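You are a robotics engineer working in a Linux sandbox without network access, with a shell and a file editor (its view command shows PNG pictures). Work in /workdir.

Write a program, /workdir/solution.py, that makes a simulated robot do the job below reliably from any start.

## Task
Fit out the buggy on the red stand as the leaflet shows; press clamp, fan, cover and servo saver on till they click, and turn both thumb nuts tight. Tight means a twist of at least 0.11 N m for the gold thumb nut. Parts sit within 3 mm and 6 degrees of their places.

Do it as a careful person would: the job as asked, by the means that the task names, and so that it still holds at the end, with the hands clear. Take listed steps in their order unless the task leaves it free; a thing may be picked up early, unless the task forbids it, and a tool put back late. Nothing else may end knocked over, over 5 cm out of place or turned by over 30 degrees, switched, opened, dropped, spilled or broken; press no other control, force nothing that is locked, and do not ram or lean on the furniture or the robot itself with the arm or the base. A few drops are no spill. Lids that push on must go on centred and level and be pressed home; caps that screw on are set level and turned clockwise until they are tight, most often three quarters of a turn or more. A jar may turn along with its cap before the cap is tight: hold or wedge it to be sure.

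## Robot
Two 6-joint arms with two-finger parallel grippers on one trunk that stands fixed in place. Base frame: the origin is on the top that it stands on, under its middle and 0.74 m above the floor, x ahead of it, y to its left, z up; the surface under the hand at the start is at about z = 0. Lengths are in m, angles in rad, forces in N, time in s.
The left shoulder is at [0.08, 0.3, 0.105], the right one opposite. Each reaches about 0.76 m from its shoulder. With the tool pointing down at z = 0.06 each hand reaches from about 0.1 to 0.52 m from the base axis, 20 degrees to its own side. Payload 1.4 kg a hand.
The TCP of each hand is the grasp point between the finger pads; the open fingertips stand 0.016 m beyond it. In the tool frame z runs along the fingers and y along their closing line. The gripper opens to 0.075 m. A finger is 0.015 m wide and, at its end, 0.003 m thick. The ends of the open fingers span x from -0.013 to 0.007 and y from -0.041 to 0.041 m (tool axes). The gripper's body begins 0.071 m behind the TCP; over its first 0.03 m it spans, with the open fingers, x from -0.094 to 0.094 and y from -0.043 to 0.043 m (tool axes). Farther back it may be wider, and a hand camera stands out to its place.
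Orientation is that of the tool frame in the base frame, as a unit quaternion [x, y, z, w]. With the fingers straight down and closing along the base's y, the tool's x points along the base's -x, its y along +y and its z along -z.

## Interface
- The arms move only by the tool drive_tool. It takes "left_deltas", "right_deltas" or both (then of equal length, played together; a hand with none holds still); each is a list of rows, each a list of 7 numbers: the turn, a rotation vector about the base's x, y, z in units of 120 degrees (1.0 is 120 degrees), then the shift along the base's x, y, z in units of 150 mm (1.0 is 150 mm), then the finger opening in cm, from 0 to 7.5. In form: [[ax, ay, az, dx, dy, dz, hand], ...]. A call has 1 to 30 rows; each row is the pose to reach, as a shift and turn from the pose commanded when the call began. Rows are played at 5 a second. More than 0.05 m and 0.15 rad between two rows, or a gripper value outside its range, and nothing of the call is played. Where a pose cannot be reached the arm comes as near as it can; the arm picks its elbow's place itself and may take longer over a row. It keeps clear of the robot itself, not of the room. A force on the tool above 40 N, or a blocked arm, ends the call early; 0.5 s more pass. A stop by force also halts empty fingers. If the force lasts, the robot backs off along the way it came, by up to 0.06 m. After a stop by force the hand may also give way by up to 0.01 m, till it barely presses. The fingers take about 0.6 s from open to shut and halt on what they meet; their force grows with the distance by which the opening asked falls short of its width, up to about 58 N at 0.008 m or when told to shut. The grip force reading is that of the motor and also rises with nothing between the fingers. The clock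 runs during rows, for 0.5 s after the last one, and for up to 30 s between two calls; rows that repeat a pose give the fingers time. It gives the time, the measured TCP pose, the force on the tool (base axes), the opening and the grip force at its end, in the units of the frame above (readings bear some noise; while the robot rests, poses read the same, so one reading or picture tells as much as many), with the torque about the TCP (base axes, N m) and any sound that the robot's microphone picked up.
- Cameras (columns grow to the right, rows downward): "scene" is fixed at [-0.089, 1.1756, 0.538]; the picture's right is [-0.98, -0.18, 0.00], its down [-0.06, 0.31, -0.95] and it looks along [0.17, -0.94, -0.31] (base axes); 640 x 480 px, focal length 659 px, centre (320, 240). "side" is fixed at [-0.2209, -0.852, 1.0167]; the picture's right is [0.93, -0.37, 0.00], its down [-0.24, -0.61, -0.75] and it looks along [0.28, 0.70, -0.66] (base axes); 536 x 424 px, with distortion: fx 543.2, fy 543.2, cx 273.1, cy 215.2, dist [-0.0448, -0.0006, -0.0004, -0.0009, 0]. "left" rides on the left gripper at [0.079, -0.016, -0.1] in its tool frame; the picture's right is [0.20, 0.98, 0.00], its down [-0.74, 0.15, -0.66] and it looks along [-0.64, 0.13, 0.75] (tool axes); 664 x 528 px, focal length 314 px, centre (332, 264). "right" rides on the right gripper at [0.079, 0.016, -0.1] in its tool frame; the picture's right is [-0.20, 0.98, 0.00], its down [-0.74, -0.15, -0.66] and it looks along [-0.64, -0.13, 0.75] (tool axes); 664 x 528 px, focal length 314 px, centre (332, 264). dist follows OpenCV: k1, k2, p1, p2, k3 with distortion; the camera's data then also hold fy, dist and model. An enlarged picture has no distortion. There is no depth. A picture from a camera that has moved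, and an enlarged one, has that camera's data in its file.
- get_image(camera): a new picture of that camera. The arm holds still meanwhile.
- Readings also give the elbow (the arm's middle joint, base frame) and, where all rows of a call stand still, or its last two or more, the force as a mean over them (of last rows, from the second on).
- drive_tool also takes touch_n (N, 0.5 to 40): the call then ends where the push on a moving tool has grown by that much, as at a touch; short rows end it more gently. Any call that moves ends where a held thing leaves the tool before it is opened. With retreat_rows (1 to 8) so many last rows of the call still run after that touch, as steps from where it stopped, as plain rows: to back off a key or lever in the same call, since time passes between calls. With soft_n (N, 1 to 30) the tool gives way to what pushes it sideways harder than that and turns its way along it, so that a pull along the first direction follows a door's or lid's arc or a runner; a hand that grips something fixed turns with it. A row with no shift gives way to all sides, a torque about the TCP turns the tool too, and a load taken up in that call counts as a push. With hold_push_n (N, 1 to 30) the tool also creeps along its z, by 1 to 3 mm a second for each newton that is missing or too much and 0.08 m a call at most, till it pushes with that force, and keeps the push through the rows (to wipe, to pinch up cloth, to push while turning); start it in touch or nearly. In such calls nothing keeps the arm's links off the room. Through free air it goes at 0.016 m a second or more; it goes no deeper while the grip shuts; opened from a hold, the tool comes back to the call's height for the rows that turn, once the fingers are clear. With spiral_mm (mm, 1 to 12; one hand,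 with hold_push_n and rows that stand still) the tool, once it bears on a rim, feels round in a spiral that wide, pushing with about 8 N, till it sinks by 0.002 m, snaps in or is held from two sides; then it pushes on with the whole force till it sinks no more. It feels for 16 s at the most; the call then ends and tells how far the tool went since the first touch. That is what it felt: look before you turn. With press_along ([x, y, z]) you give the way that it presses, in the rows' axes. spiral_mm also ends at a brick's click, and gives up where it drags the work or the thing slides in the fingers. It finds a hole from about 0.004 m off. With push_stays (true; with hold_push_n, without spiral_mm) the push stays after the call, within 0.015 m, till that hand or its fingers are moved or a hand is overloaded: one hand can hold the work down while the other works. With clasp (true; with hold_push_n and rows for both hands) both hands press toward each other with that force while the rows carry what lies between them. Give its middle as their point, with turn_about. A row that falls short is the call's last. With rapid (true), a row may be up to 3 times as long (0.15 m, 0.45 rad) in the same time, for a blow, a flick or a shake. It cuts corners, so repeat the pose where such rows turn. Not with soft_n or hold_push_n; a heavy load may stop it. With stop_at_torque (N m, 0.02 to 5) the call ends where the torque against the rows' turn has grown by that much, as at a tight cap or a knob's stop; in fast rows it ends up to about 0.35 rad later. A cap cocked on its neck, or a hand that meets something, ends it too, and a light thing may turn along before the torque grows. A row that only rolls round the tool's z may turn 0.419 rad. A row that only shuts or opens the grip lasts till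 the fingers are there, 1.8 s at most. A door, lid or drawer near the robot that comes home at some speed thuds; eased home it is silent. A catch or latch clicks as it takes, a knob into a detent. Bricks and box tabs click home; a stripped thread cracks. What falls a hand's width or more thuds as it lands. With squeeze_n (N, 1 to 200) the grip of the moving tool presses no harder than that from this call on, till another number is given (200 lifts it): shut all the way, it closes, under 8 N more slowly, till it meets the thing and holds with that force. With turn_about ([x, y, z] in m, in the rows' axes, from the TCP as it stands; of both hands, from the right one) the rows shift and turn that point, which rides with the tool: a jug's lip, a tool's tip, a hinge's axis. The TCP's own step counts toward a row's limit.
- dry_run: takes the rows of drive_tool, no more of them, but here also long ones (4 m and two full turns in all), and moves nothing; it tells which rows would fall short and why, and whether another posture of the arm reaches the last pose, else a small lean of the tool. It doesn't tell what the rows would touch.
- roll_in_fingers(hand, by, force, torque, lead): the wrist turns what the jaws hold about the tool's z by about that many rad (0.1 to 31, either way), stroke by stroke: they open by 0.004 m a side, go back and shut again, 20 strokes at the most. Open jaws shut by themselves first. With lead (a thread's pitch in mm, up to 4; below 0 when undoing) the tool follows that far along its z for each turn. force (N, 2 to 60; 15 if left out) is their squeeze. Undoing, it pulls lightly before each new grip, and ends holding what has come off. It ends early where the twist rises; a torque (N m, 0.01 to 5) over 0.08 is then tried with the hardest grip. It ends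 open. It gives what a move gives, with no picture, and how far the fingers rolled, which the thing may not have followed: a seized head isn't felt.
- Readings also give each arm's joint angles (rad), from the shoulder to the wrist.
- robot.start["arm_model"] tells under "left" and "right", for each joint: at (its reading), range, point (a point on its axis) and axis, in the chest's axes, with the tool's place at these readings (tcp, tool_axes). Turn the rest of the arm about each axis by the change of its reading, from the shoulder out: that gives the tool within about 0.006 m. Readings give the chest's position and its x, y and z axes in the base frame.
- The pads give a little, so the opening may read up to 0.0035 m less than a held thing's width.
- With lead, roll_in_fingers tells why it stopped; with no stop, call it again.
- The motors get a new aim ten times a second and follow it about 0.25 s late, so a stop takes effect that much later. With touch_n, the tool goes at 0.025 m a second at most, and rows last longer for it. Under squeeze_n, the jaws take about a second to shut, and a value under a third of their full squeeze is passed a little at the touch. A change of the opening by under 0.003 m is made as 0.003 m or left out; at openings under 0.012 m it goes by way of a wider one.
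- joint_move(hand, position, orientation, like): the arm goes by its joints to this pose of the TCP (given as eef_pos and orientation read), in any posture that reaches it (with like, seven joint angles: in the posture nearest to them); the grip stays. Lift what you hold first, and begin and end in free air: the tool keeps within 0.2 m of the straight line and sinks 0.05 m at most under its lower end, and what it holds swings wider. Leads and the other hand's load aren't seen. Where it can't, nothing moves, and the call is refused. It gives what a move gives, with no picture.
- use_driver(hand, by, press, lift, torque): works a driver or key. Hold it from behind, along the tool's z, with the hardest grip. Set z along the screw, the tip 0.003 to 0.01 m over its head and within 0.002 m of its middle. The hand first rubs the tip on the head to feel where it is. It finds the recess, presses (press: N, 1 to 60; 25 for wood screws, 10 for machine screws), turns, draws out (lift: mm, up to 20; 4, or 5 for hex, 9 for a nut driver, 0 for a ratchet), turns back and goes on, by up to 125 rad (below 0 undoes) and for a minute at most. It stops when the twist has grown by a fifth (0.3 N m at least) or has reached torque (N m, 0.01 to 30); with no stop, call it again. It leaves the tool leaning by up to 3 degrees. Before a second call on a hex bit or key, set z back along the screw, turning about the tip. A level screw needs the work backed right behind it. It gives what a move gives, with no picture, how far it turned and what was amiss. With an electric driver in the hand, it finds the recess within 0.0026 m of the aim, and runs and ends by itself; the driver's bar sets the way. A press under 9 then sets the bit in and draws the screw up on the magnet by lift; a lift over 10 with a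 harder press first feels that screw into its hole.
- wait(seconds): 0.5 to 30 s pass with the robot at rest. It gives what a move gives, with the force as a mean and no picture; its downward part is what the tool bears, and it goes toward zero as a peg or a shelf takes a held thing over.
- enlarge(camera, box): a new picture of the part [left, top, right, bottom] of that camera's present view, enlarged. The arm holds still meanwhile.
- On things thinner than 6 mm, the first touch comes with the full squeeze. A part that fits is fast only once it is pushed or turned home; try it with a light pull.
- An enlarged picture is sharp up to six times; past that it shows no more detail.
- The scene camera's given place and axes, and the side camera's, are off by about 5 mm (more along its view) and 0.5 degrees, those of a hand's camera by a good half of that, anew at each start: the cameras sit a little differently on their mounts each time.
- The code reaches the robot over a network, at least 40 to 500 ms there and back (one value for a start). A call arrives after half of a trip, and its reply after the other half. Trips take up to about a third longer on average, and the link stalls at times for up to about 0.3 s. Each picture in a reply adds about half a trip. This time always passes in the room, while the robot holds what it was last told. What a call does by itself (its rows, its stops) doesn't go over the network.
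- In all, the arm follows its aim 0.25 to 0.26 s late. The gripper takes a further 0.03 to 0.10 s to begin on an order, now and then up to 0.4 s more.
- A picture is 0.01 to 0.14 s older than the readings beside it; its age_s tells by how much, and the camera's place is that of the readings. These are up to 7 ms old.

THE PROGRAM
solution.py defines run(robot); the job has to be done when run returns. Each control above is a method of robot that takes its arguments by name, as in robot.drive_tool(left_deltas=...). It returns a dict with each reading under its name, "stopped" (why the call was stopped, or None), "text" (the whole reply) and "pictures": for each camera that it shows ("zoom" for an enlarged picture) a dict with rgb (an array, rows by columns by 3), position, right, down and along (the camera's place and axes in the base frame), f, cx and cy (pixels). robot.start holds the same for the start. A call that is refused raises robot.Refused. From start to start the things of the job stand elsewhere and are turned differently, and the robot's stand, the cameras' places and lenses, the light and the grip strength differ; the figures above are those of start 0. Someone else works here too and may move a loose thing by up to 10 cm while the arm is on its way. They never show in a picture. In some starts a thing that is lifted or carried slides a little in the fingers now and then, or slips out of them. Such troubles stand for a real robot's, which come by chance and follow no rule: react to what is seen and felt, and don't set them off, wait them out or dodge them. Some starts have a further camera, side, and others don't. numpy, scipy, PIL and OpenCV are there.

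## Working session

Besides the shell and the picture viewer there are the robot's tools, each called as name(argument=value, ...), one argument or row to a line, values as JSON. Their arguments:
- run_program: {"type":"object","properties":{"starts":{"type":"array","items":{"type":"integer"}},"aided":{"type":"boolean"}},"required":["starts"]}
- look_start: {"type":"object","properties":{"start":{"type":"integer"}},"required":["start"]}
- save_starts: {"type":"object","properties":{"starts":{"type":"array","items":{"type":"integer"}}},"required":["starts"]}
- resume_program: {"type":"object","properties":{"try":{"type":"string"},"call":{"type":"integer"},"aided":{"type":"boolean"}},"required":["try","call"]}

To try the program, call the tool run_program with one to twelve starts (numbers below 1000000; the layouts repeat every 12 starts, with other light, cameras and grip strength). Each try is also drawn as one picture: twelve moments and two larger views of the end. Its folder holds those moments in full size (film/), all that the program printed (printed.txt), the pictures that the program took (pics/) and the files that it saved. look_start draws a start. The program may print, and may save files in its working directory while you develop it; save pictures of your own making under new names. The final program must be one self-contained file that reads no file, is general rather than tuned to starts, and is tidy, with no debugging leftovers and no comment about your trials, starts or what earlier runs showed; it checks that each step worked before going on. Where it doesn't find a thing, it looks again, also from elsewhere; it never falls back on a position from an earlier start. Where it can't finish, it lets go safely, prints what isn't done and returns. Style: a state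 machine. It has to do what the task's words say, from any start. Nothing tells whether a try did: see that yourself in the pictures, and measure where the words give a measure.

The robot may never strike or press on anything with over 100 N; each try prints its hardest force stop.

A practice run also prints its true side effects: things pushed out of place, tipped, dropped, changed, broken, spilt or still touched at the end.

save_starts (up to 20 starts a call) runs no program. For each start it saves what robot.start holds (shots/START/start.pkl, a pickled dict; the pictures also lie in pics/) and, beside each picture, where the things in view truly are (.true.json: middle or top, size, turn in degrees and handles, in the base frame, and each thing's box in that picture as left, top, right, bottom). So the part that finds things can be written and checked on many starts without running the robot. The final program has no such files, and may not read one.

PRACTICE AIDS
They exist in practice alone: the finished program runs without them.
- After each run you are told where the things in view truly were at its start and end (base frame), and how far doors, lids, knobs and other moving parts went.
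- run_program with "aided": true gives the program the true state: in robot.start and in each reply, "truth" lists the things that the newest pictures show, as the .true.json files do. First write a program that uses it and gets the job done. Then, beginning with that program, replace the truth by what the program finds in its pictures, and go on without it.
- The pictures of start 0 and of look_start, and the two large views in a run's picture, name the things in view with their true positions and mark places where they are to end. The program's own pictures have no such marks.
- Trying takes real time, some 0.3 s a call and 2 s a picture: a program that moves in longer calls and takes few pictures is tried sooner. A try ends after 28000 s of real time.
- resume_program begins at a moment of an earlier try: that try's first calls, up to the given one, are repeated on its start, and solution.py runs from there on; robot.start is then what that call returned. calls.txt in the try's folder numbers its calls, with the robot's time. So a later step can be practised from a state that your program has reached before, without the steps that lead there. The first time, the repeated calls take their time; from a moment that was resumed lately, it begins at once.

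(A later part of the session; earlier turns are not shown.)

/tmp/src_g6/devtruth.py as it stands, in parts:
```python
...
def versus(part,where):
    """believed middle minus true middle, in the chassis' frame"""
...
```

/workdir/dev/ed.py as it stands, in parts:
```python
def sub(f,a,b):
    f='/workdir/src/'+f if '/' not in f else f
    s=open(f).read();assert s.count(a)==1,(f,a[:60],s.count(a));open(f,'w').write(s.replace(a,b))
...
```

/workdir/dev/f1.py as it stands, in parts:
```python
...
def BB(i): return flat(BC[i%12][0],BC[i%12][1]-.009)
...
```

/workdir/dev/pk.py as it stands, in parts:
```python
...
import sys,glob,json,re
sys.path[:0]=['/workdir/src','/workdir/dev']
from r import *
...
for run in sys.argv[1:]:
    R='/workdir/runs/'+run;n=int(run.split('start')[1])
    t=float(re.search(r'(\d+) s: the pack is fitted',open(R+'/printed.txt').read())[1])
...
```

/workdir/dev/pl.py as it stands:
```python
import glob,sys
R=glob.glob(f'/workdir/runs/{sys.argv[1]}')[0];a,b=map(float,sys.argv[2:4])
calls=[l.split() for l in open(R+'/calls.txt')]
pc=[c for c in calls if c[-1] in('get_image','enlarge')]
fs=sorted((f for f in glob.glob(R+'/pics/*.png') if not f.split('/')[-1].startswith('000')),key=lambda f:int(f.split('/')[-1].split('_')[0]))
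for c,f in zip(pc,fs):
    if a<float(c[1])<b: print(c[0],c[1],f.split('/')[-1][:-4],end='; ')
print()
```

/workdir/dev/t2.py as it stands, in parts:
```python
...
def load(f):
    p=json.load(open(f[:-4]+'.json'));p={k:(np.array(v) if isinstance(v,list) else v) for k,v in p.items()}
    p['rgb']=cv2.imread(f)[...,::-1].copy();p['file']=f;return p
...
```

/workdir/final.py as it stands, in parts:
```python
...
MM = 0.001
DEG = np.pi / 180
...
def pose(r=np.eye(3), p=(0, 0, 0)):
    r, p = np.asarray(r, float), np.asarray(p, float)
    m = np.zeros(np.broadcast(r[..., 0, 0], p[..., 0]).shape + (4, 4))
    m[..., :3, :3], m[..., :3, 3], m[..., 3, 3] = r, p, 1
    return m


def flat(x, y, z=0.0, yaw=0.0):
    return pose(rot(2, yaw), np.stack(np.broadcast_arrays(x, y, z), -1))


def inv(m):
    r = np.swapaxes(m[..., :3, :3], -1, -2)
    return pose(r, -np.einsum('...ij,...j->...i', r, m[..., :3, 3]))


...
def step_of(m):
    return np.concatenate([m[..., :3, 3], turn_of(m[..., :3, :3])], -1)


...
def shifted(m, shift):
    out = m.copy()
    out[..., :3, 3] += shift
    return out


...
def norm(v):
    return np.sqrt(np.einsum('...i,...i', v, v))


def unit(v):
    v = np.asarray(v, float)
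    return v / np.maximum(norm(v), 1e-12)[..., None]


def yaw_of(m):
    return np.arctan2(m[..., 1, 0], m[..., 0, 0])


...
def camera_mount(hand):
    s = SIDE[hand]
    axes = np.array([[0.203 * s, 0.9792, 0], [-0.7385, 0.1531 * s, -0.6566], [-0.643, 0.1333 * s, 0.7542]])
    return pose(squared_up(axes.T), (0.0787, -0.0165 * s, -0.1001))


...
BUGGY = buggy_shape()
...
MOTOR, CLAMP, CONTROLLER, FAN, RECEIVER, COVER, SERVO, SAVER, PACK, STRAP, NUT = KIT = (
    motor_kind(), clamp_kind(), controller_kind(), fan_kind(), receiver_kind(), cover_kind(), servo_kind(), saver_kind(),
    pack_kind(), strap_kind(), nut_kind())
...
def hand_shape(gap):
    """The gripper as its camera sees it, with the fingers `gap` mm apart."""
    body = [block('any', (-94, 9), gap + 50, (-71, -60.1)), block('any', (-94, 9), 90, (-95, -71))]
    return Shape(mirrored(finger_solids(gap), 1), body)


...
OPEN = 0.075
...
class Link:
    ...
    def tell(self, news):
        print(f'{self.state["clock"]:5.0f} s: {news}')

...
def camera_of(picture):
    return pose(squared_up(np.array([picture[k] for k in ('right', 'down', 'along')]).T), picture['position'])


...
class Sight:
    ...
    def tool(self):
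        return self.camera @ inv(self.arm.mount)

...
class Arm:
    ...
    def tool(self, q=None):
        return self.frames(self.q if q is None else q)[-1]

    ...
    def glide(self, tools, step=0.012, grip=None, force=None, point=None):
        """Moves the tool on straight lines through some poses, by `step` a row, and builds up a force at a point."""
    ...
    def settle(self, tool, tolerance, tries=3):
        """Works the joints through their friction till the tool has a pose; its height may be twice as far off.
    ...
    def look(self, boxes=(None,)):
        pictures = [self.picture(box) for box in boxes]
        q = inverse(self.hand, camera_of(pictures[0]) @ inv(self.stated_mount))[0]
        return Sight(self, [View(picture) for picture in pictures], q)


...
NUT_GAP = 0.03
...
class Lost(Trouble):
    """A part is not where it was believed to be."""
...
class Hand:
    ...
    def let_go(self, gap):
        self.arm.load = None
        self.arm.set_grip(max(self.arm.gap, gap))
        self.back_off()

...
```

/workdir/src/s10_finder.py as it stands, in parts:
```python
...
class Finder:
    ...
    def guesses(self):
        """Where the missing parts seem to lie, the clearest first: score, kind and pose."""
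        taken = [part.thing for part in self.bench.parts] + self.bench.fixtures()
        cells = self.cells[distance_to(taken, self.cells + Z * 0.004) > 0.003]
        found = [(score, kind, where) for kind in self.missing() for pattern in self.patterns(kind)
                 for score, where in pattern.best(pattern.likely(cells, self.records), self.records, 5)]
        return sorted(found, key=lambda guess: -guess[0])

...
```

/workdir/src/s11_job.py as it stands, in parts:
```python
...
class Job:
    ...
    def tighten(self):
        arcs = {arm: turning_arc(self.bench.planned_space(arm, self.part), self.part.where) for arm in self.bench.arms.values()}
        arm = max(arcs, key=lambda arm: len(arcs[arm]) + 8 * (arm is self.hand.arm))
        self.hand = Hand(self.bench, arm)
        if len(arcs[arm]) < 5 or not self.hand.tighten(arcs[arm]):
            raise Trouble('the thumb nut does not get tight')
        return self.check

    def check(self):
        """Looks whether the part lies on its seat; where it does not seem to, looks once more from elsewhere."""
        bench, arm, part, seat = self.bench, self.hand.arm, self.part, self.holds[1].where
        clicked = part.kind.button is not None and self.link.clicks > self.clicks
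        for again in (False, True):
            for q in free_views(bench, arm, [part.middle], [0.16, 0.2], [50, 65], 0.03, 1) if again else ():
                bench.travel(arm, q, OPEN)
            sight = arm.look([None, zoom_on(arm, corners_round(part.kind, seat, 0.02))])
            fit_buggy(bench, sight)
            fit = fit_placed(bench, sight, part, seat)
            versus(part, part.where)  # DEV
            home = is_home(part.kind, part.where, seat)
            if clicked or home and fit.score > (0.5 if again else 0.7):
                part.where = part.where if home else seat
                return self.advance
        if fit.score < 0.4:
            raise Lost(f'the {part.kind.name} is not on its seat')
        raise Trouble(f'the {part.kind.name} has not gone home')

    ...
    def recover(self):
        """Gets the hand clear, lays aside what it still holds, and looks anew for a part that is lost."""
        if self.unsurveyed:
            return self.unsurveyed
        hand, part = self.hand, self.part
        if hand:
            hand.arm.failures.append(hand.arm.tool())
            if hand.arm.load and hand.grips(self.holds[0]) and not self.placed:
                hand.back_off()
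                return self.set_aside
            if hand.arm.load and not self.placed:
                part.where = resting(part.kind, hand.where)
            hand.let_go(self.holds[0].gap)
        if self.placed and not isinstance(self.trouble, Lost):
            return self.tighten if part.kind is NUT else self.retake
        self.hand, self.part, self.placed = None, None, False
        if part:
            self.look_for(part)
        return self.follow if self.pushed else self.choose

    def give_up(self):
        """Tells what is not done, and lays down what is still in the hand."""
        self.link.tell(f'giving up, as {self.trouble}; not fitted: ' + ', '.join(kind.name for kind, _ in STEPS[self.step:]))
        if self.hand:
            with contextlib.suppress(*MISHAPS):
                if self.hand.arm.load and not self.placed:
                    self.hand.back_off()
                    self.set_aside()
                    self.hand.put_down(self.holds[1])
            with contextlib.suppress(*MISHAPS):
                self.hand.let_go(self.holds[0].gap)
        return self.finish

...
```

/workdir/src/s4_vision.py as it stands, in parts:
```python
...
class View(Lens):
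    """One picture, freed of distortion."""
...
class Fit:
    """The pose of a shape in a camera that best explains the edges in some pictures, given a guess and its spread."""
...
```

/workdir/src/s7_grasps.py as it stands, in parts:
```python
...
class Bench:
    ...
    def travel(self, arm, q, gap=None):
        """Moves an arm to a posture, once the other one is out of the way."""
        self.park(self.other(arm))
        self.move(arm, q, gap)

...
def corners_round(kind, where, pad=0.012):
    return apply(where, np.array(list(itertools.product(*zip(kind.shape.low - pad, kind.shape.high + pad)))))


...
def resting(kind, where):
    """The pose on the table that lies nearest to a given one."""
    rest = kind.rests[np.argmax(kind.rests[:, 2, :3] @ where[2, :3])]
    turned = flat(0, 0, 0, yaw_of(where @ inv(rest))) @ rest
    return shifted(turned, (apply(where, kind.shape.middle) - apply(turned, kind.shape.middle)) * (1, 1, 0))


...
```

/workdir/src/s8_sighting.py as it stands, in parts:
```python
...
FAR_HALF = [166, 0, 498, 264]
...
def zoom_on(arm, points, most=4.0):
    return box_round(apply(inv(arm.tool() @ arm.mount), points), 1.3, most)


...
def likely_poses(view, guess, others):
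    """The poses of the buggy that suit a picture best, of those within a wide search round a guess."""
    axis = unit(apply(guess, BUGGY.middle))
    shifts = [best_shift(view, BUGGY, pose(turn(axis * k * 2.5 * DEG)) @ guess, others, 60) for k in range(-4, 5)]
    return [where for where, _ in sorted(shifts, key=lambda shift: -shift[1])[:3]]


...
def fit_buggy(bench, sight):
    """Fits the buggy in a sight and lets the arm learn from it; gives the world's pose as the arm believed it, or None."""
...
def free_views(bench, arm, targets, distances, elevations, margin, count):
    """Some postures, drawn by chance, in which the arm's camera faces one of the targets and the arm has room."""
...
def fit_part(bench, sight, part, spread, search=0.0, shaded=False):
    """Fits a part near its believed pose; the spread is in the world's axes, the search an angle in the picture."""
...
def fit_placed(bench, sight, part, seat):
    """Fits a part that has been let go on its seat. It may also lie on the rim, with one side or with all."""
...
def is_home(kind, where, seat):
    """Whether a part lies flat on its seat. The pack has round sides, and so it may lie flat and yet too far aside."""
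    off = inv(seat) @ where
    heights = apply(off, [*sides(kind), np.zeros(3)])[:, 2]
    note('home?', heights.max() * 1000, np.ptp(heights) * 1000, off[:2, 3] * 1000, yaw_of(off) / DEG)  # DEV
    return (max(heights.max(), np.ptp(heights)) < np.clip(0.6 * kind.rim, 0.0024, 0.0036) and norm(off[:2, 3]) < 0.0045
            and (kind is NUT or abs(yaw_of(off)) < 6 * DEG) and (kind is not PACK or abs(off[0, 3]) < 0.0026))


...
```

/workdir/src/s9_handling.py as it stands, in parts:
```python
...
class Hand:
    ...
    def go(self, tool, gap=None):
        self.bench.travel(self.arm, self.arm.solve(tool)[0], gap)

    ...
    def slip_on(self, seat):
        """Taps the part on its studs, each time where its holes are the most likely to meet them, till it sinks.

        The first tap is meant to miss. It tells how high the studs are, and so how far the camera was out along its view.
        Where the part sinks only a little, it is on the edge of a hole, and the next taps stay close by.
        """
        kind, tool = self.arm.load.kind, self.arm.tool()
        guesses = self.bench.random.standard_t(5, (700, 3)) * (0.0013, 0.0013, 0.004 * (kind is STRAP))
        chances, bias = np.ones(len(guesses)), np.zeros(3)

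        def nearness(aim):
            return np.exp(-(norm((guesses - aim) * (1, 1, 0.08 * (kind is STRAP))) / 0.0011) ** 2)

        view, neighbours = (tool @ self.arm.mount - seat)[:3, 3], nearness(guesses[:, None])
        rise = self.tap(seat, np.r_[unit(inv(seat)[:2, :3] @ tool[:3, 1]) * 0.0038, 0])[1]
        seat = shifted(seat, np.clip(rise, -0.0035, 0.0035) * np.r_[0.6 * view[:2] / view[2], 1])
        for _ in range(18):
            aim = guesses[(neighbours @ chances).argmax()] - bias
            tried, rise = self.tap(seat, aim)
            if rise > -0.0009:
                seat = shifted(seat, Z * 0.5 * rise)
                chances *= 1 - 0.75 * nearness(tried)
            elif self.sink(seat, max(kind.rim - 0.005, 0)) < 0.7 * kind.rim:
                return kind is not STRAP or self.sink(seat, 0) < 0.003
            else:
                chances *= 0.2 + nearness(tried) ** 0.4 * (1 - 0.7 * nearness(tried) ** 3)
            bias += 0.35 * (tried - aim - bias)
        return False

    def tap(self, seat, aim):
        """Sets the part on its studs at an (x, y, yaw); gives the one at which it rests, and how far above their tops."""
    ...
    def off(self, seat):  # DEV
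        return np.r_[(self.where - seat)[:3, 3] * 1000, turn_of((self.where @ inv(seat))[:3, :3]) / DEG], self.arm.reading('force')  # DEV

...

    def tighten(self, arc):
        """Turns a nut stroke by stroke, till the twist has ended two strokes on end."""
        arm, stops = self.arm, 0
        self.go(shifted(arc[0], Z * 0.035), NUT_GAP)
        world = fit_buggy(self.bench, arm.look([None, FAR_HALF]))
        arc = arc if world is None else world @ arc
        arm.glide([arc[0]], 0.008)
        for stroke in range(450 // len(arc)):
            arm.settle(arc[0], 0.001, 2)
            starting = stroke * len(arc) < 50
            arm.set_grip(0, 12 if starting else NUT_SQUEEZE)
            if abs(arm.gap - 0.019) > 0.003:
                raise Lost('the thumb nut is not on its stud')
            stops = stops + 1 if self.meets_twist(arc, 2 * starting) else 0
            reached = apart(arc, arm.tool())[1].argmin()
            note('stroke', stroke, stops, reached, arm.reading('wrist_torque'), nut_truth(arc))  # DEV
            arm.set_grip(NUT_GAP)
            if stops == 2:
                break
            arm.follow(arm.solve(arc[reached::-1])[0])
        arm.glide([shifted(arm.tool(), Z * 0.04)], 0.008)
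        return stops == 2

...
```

View /workdir/pics/a.png

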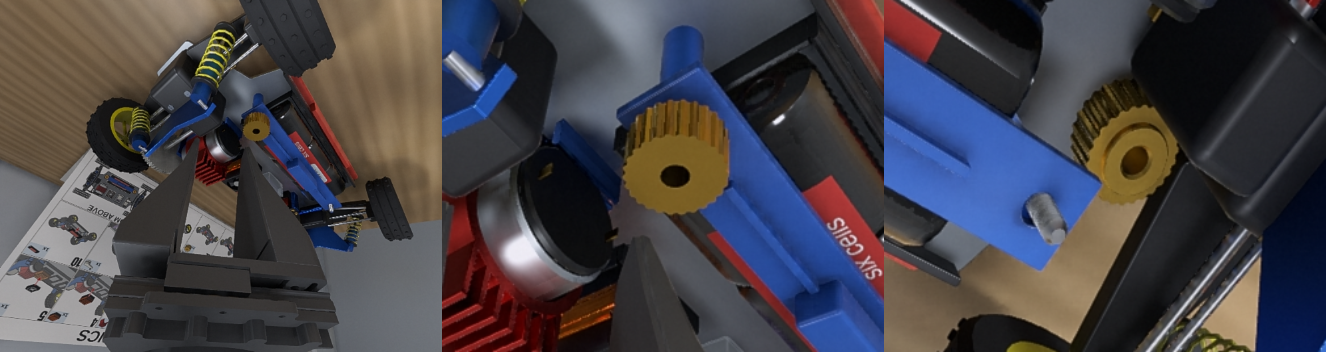

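```bash
cd /workdir && cat > /tmp/e2.py <<'E'
import sys;sys.path.insert(0,'/workdir/dev')
from ed import *
f='/workdir/src/s9_handling.py'
sub(f,"""        The first tap is meant to miss. It tells how high the studs are, and so how far the camera was out along its view.
        Where the part sinks only a little, it is on the edge of a hole, and the next taps stay close by.
""","""        The first tap is meant to miss. It tells how high the studs are, and so how far the camera was out along its view;
        if it ends low, it may have met a hole, and one to the other side tells. Where the part sinks only a little, it is on
        the edge of a hole, and the next taps stay close by. Where it does not follow the aim, something holds it.
""")
sub(f,"""        rise = self.tap(seat, np.r_[unit(inv(seat)[:2, :3] @ tool[:3, 1]) * 0.0038, 0])[1]
        seat = shifted(seat, np.clip(rise, -0.0035, 0.0035) * np.r_[0.6 * view[:2] / view[2], 1])
        for _ in range(18):
            aim = guesses[(neighbours @ chances).argmax()] - bias
""","""        aside = np.r_[unit(inv(seat)[:2, :3] @ tool[:3, 1]) * 0.0038, 0]
        tried, rise = self.tap(seat, aside)
        top = max(rise, self.tap(seat, -aside)[1]) if rise < -0.0017 else rise
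        offset = tried[:2] if top > rise + 0.002 else 0.6 * view[:2] / view[2] * np.clip(top, -0.0035, 0.0035)
        seat = seat @ flat(*offset, np.clip(top, -0.0035, 0.0035)) if top > rise + 0.002 else shifted(seat, np.r_[offset, np.clip(top, -0.0035, 0.0035)])
        for _ in range(18):
            if norm(bias[:2]) > 0.005:
                break
            aim = guesses[(neighbours @ chances).argmax()] - bias
""")
sub(f,"""        offset = tried[:2] if top > rise + 0.002 else 0.6 * view[:2] / view[2] * np.clip(top, -0.0035, 0.0035)
        seat = seat @ flat(*offset, np.clip(top, -0.0035, 0.0035)) if top > rise + 0.002 else shifted(seat, np.r_[offset, np.clip(top, -0.0035, 0.0035)])
""","""        height = np.clip(top, -0.0035, 0.0035)
        seat = seat @ flat(*(tried[:2] if top > rise + 0.002 else 0.6 * height * view[:2] / view[2]), height)
""")
sub(f,"view, neighbours = (tool @ self.arm.mount - seat)[:3, 3], nearness(guesses[:, None])","view, neighbours = (inv(seat) @ tool @ self.arm.mount)[:3, 3], nearness(guesses[:, None])")
sub(f,'''    def tighten(self, arc):
        """Turns a nut stroke by stroke, till the twist has ended two strokes on end."""
        arm, stops = self.arm, 0
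        self.go(shifted(arc[0], Z * 0.035), NUT_GAP)
        world = fit_buggy(self.bench, arm.look([None, FAR_HALF]))
        arc = arc if world is None else world @ arc
        arm.glide([arc[0]], 0.008)
''','''    def sight_nut(self, nut, arc):
        """Looks at a nut on its stud; gives the run of tool poses round it as the arm has it."""
        sight, seat = self.arm.look([None, FAR_HALF]), nut.where
        world = fit_buggy(self.bench, sight)
        nut.where = shifted(seat, Z * NUT.drop)
        fit = fit_part(self.bench, sight, nut, [0.005, 0.005, 0.002, 0.02, 0.02, 0.1], 0.08)
        nut.where = seat
        if fit.score > 0.65 and fit.points > 40:
            arc = shifted(arc, (sight.camera @ fit.where - seat)[:3, 3] * (1, 1, 0) * (1 if world is None else 0.6))
        return arc if world is None else world @ arc

    def tighten(self, nut, arc):
        """Turns a nut stroke by stroke, till the twist has ended two strokes on end."""
        arm, stops = self.arm, 0
        self.go(shifted(arc[0], Z * 0.035), NUT_GAP)
        arc = self.sight_nut(nut, arc)
        arm.glide([shifted(arc[0], Z * 0.016)], 0.008)
        arm.settle(shifted(arc[0], Z * 0.016), 0.001, 2)
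        arm.glide([arc[0]], 0.004)
''')
f='/workdir/src/s11_job.py'
sub(f,"self.hand.tighten(arcs[arm])","self.hand.tighten(self.part, arcs[arm])")
E
python /tmp/e2.py
cat > dev/pk2.py <<'E'
import sys,glob,json,re
sys.path[:0]=['/workdir/src','/workdir/dev']
from r import *
def pic(f):
    d=json.load(open(f[:-4]+'.json'));d['rgb']=cv2.imread(f)[...,::-1].copy();return d
for a in sys.argv[1:]:
    run,k,hand=a.split(':');R='/workdir/runs/'+run;n=int(run.split('start')[1]);k=int(k);ps=[pic(f'{R}/pics/{k}_{hand}.png'),pic(f'{R}/pics/{k+1}_zoom.png')]
    views=[View(p) for p in ps];cam=camera_of(ps[0]);guess=inv(cam)@BB(n);H=(hand_shape(66),inv(camera_mount(hand)))
    def parts(w,skip=None): return [(kd.shape,w@kd.seats[0]) for kd in KIT[:KIT.index(PACK)+1] if kd is not skip]
    fits=[]
    for s in likely_poses(views[0],guess,[H]):
        for _ in range(2): f=Fit(views,BUGGY,s,[.02,.02,.02,.1,.1,.1],parts(s)+[H],(10,6,4,3.5),s);s=f.where
        fits.append(f)
    f=max(fits,key=lambda f:f.score);w=f.where;seat=w@PACK.seats[0]
    for dz in(0,3.5,7):
        g=max([Fit(views[1:],PACK.shape,seat@pose(p=Z*dz*MM),[.002]*3+[.02,.02,.06],parts(w,PACK)+[(BUGGY,w),H],(6,8,5),seat@pose(p=X*dx*MM+Z*dz*MM),True) for dx in(-4,-2,0,2,4)],key=lambda f:f.score)
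        print(a,round(f.score,2),round(g.score,2),(step_of(inv(seat)@g.where)*[1000,1000,1000,57,57,57]).round(1))
E
python dev/pk2.py 057_start180:675:left 057_start180:678:left; python dev/pk.py 056_start{159,160,161,162,163,164,165,166,167,168,170} 057_start{171,172,173,174,175,176,177,178,179,181} 2>&1 | cut -c1-100; python dev/pl.py 056_start163 1270 1300
```

```text
057_start180:675:left 0.81 0.96 [-2.7  0.1 -0.7 -0.5 -0.9 -0.1]
057_start180:675:left 0.81 0.96 [-2.9  0.7  0.1 -0.1 -0.6 -0.1]
057_start180:675:left 0.81 0.95 [-3.1  1.3  1.   0.4 -0.4 -0. ]
057_start180:678:left 0.7 0.96 [-2.7  0.4 -0.3 -0.2 -0.9  0. ]
057_start180:678:left 0.7 0.96 [-2.8  0.7  0.  -0.1 -0.7  0. ]
057_start180:678:left 0.7 0.64 [-3.3 -4.2  0.9 -0.7  0.  -0.1]
056_start159 761_zoom.png 0.46 0.62 [ 0.1  0.7  0.3 -0.3  0.2  0.4]
056_start160 25_right.png 0.3 0.79 [-2.   3.9 -1.7 -0.7 -0.3 -0.3]
056_start161 570_zoom.png 0.85 0.94 [-1.7 -0.6  0.1 -0.2 -0.1 -0.3]
056_start162 659_zoom.png 0.8 0.95 [-1.   1.3 -0.  -0.1 -0.5  0. ]
056_start163 815_zoom.png 0.88 0.95 [-1.6  0.8 -0.4 -0.3 -0.6  0.2]
056_start164 763_left.png 0.39 0.39 [-2.1 -0.2 -1.1  0.  -0.3 -0.4]
056_start165 728_zoom.png 0.88 0.95 [-1.4  1.   0.2  0.1 -0.5  0.2]
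056_start166 706_zoom.png 0.83 0.95 [-1.4  0.9 -0.3 -0.2 -0.6  0.1]
056_start167 645_zoom.png 0.46 0.61 [ 0.3 -0.9  1.  -0.2  0.  -0.2]
056_start168 700_zoom.png 0.83 0.92 [-1.7  0.3  0.5  0.2 -0.4  0.2]
056_start170 007_zoom.png 0.8 0.94 [ 0.3 -0.5  0.1  0.1 -0.1 -0.1]
057_start171 779_zoom.png 0.44 0.55 [-0.7 -0.2  0.5  0.1  0.   0.4]
057_start172 794_zoom.png 0.75 0.95 [-1.7 -0.5 -0.1  0.  -0.3 -0. ]
057_start173 740_zoom.png 0.43 0.64 [-1.3  2.1  5.6 -0.5 -0.2 -0.8]
057_start174 668_zoom.png 0.88 0.95 [ 0.4  0.8 -0.2 -0.3 -0.4  0.1]
057_start175 778_zoom.png 0.83 0.93 [-1.2 -0.3 -0.3  0.1  0.1 -0.3]
057_start176 615_left.png 0.4 0.39 [-2.5  0.2 -1.4  0.1 -0.3  0.2]
057_start177 623_zoom.png 0.87 0.96 [-0.6  0.8 -0.5 -0.3 -0.5  0.1]
057_start178 670_left.png 0.33 0.53 [-4.3 -1.6 -0.7 -0.7 -0.5 -0.4]
057_start179 638_zoom.png 0.41 0.55 [-0.6 -0.3 -0.1 -0.1 -0.1 -0.4]
057_start181 698_left.png 0.26 0.55 [-0.8 -0.6 -0.3 -0.5 -1.3 -0.2]
698 1270.2 752_left; 699 1270.4 753_zoom; 711 1286.3 765_left; 712 1286.4 766_zoom; 714 1289.8 768_left; 715 1290.0 769_zoom; 718 1295.3 772_zoom; 
```

```bash
cd /workdir && cat > /tmp/e3.py <<'E'
import sys;sys.path.insert(0,'/workdir/dev')
from ed import *
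sub('/workdir/src/s8_sighting.py',"abs(off[0, 3]) < 0.0026","abs(off[0, 3]) < 0.0033")
f='/workdir/src/s11_job.py'
sub(f,'''        for again in (False, True):
            for q in free_views(bench, arm, [part.middle], [0.16, 0.2], [50, 65], 0.03, 1) if again else ():
                bench.travel(arm, q, OPEN)
            sight = arm.look([None, zoom_on(arm, corners_round(part.kind, seat, 0.02))])
            fit_buggy(bench, sight)
            fit = fit_placed(bench, sight, part, seat)
            versus(part, part.where)  # DEV
''','''        for again in (False, True):
            fit = self.look_at_seat(again)
            versus(part, part.where)  # DEV
''')
sub(f,'''    def check(self):
        """Looks whether the part lies on its seat; where it does not seem to, looks once more from elsewhere."""
        bench, arm, part, seat = self.bench, self.hand.arm, self.part, self.holds[1].where
''','''    def look_at_seat(self, from_elsewhere):
        bench, arm, seat = self.bench, self.hand.arm, self.holds[1].where
        for q in free_views(bench, arm, [seat[:3, 3] + Z * 0.01], [0.16, 0.2], [50, 65], 0.03, 1) if from_elsewhere else ():
            bench.travel(arm, q, OPEN)
        sight = arm.look([None, zoom_on(arm, corners_round(self.part.kind, seat, 0.02))])
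        fit_buggy(bench, sight)
        return fit_placed(bench, sight, self.part, seat)

    def check(self):
        """Looks whether the part lies on its seat; where it does not seem to, looks once more from elsewhere."""
        part, seat = self.part, self.holds[1].where
''')
sub(f,'''            if clicked or home and fit.score > (0.5 if again else 0.7):
''','''            if clicked and fit.score > 0.8 and abs(yaw_of(inv(seat) @ part.where)) > 7 * DEG:
                self.link.tell(f'the {part.kind.name} has clicked on askew, and cannot be set right')
            if clicked or home and fit.score > (0.5 if again else 0.7):
''')
sub(f,'''            if hand.arm.load and not self.placed:
                part.where = resting(part.kind, hand.where)
            hand.let_go(self.holds[0].gap)
''','''            over_seat = False
            if hand.arm.load and not self.placed:
                part.where, goal = resting(part.kind, hand.where), self.holds[1]
                over_seat = not isinstance(goal, Sweep) and goal.seated and norm((hand.where - goal.where)[:2, 3]) < 0.04
            hand.let_go(self.holds[0].gap)
            if over_seat:
                return self.retrace
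''')
sub(f,'''    def give_up(self):
''','''    def retrace(self):
        """Looks whether a part that has slipped from the fingers over its seat has come to lie there."""
        beneath = self.part.where
        for _ in range(2):
            if self.look_at_seat(True).score > 0.55:
                self.placed, self.clicks = True, self.link.clicks
                return self.tighten if self.part.kind is NUT else self.check
        self.part.where = beneath
        raise Lost(f'the {self.part.kind.name} has not fallen on its seat')

    def give_up(self):
''')
E
python /tmp/e3.py; sed -n '/^# Raking/,$p' src/s7_grasps.py; python dev/pl.py 057_start182 984 1110
```

```text
# Raking: a part that the fingers cannot get at is pushed into the open with the edge or the end of the strap
# ----------------------------------------------------------------------------------------------------------------------
RAKE_HEIGHTS, RAKE_GAP, HARD_RAKING = (0.003, 0.0075), 0.006, 15
RAKE_EDGES = [(yaw, (0.01 * np.cos(yaw), 0.089 - overlap), 0.002 / (overlap - 0.008) * 2.5)
              for yaw in (0, np.pi) for overlap in (0.04, 0.025, 0.013)] + [(-np.pi / 2, (0, 0.089), 1.5)]
PLOUGH_EDGES = [(yaw - sweep * DEG * np.cos(yaw), (0.01 * np.cos(yaw), 0.089 - overlap), 0.015 / overlap)
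                for yaw in (0, np.pi) for sweep in (30, 45) for overlap in (0.014, 0.009, 0.005)]
RAKE_SIDES = np.vstack([np.linspace((x, -0.089, 0), (x, 0.089, 0), 90) for x in np.linspace(-0.01, 0.01, 7)])


def plight(bench, part, points):
    """How bad it is for a part to lie at these points: how far they are from the open table, and how open that is."""
    grid = table_grid(0.015)
    return (openness_costs(bench, grid, part) + 60 * norm(points[:, None] - grid)).min(1)


def handiness(bench, part, places):
    """A quick guess at the cost of the best grasp of a part at each of some places."""
    tools, widths, costs, _ = grasps(part.kind)
    some = np.nonzero(costs < 1.2)[0][::3] if len(costs) < 200 else np.nonzero(costs < 0.2)[0][::2]
    places, best = places[:, None] @ part.kind.alike[::max(1, part.kind.turns // 8)], np.inf
    for arm in bench.arms.values():
        space = bench.planned_space(arm, part)
        space.outline = FINGER_POINTS[::6]
        best = np.minimum(best, [(hold_costs(space, place[:, None] @ tools[some], widths[some])[0] + costs[some]).min()
                                 for place in places])
    return best


def strokes(bench, part, tried, edges):
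    """Poses of the strap at the start of a push, its shifts, and the costs; the best first. None ends at a tried point."""
    obstacles = [thing for thing in bench.things(part) if thing[0] is not STRAP.shape]
    points, middle, rake = apply(part.where, skin(part.kind)), part.middle * (1, 1, 0), skin(STRAP)[::3]
    low = points[points[:, 2] < points[:, 2].min() + 0.012] - middle
    headings, lengths = np.arange(24) * 15 * DEG, np.array([0.025, 0.045, 0.07, 0.1, 0.135, 0.175])
    ends = middle + rot(2, headings)[:, None, :, 0] * lengths[:, None]
    plights = plight(bench, part, np.vstack([middle, *ends]))
    plights[1:][norm(ends[..., None, :2] - np.reshape(tried, (-1, 3))[:, :2]).min(-1, initial=1).ravel() < 0.018] = np.inf
    squeeze, found = min(0.003, distance_to(obstacles, points, 0.02).min()) - 0.0012, []
    for heading, end_costs in zip(headings, plights[1:].reshape(24, -1)):
        way, local = rot(2, heading) @ X, low @ rot(2, heading)
        steps = np.arange(0.005, lengths[-1] + 0.011, 0.005)
        free = np.minimum.accumulate(distance_to(obstacles, points[::2] + steps[:, None, None] * way, 0.02).min(1))
        rolls = 4 * (way @ part.where[:3, 1]) ** 2 if part.kind is MOTOR else 0
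        for yaw, at, way_cost in edges:
            start = flat(0, 0, RAKE_HEIGHTS[0], yaw) @ flat(-at[0], -at[1])
            offsets = local[:, None] - apply(start, RAKE_SIDES)
            gaps = np.where(np.abs(offsets[..., 1]) < 0.002, offsets[..., 0], np.inf).min(1)
            rear = gaps.min()
            touch = local[gaps < rear + 0.004, 1]
            askew = max(touch.min(), -touch.max(), 0) / 0.015
            start = flat(*middle[:2], 0, heading) @ shifted(start, X * (rear - RAKE_GAP))
            swept = apply(start, rake) + np.r_[0, steps][::2, None, None] * way
            rises = np.subtract(RAKE_HEIGHTS, RAKE_HEIGHTS[0])
            rooms = np.minimum.accumulate([distance_to(obstacles, swept + Z * rise, 0.02).min(1) for rise in rises], 1)
            room_costs = shortage(rooms - 0.001, 0.007) + rises[:, None] * 200
            for length, end_cost in zip(lengths, end_costs):
                k = int(length / 0.005)
                level = room_costs[:, k // 2 + 1].argmin()
                cost = (0.7 * end_cost + rolls + (way_cost + askew ** 2) * (0.5 + 10 * length) + 3 * length
                        + room_costs[level, k // 2 + 1] + 0.3 * shortage(free[k] + 0.002, 0.008))
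                if end_cost < plights[0] + 1 and free[k] > squeeze and np.isfinite(cost):
                    found.append((shifted(start, Z * rises[level]), way * length, cost, end_cost < plights[0] - 0.7))
    shifts = list({tuple(shift) for _, shift, *_ in found})
    after = dict(zip(shifts, handiness(bench, part, pose(p=shifts) @ part.where))) if found else {}
    found = [(start, shift + unit(shift) * RAKE_GAP, cost + min(after[tuple(shift)], 12))
             for start, shift, cost, gains in found if gains or after[tuple(shift)] < WORST_HOLD]
    return sorted(found, key=lambda stroke: stroke[2])


class Sweep:
    """A grasp of the strap for one stroke, with the loaded hand's way to its start."""

    def __init__(self, space, index, where, shift, cost, pushed):
        self.arm, self.index, self.where, self.shift, self.pushed = space.arm, index, where, shift, pushed
        self.grasp, self.width = grasps(STRAP)[0][index], grasps(STRAP)[1][index]
        self.tool, things = where @ self.grasp, space.things
        space.things = things + [pushed.thing]
        way_cost, self.loaded_way = way_out(space, self.tool, self.width, apply(inv(self.grasp), skin(STRAP)))
        self.cost, space.things = cost + way_cost, things


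class Sweeps(Options):
    """An arm's grasps of the strap for pushing a part."""

    def __init__(self, space, pushed, choices):
        space.things, space.gap = [thing for thing in space.things if thing[1] is not pushed.where], 0.012
        self.space, self.kind, self.pushed, self.holds = space, STRAP, pushed, {}
        self.choices = [(start @ variant, shift, cost) for start, shift, cost in choices for variant in STRAP.alike]
        starts, shifts, costs = map(np.array, zip(*self.choices))
        tools, _, grasp_costs, _ = grasps(STRAP)
        usable = np.rint(np.arccos(np.clip(-tools[:, 2, 2], -1, 1)) / (6 * DEG)) % 2 == 0
        self.table = costs[:, None] + np.where(usable, 0.3 * (grasp_costs + lean_costs(tools)), np.inf)
        worst = np.zeros_like(self.table)
        for share in (0, 1, 0.5, 0.25, 0.75):
            for cells in np.array_split(np.argwhere(np.isfinite(self.table + worst)), 10):
                row, column = cells.T
                poses = shifted(starts[row], share * shifts[row]) @ tools[column]
                worst[row, column] = np.maximum(worst[row, column], self.hardships(poses) if len(row) else 0)
        self.table += worst
        self.costs = self.table.min(0)

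    def hardships(self, tools):
        q, margin = self.space.arm.solve(tools)
        costs = shortage(margin - 0.03, 0.12) + failure_costs(self.space.arm, tools)
        fingers = finger_cloud(0.012, FINGER_POINTS[::6])
        for room in (lambda use: distance_to(self.space.things + [self.pushed.thing], apply(tools[use], fingers), 0.02).min(-1),
                     lambda use: self.space.body(q[use])):
            use = np.isfinite(costs)
            if use.any():
                costs[use] += shortage(room(use) - 0.003, 0.01)
        return costs

    def work_out(self, index, row):
        return Sweep(self.space, index, *self.choices[row][:2], self.table[row, index], self.pushed)


def rake_move(bench, part, tried, strap, picks):
    """The cost of pushing a part, and the holds for the next move with the strap on the way to that, if there are any.

    A part that lies along a wall is ploughed off it with the strap held aslant.
    """
    best = np.inf, None
    for edges in (RAKE_EDGES, PLOUGH_EDGES):
        choices = strokes(bench, part, tried, edges) if best[0] > HARD_RAKING else []
        for some in filter(None, (choices[:60], choices[60:200], choices[200:])):
            sweeps = [Sweeps(bench.planned_space(pick.space.arm, strap), part, some) for pick in picks]
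            cost, move = next_move(bench, strap, picks, sweeps, [part.middle])
            if move:
                best = min(best, (cost, move), key=lambda choice: choice[0])
                break
    return best
456 984.2 504_left; 457 984.6 505_zoom; 459 996.3 507_zoom; 465 1003.5 513_zoom; 470 1017.5 519_left; 471 1017.8 520_zoom; 473 1021.0 522_left; 474 1021.4 523_zoom; 479 1036.1 528_right; 481 1039.5 530_right; 483 1046.3 532_right; 485 1052.4 534_right; 486 1052.7 535_zoom; 491 1076.9 541_right; 492 1077.2 542_zoom; 494 1101.6 544_right; 495 1101.9 545_zoom; 
```

```bash
cd /workdir && wc -l src/*.py
```

```text
    17 src/devlog.py
    31 src/devtruth.py
   311 src/s10_finder.py
   329 src/s11_job.py
   184 src/s1_geometry.py
   199 src/s2_shapes.py
   237 src/s3_models.py
   367 src/s4_vision.py
   204 src/s5_planning.py
   292 src/s6_arm.py
   599 src/s7_grasps.py
   247 src/s8_sighting.py
   421 src/s9_handling.py
  3438 total
```

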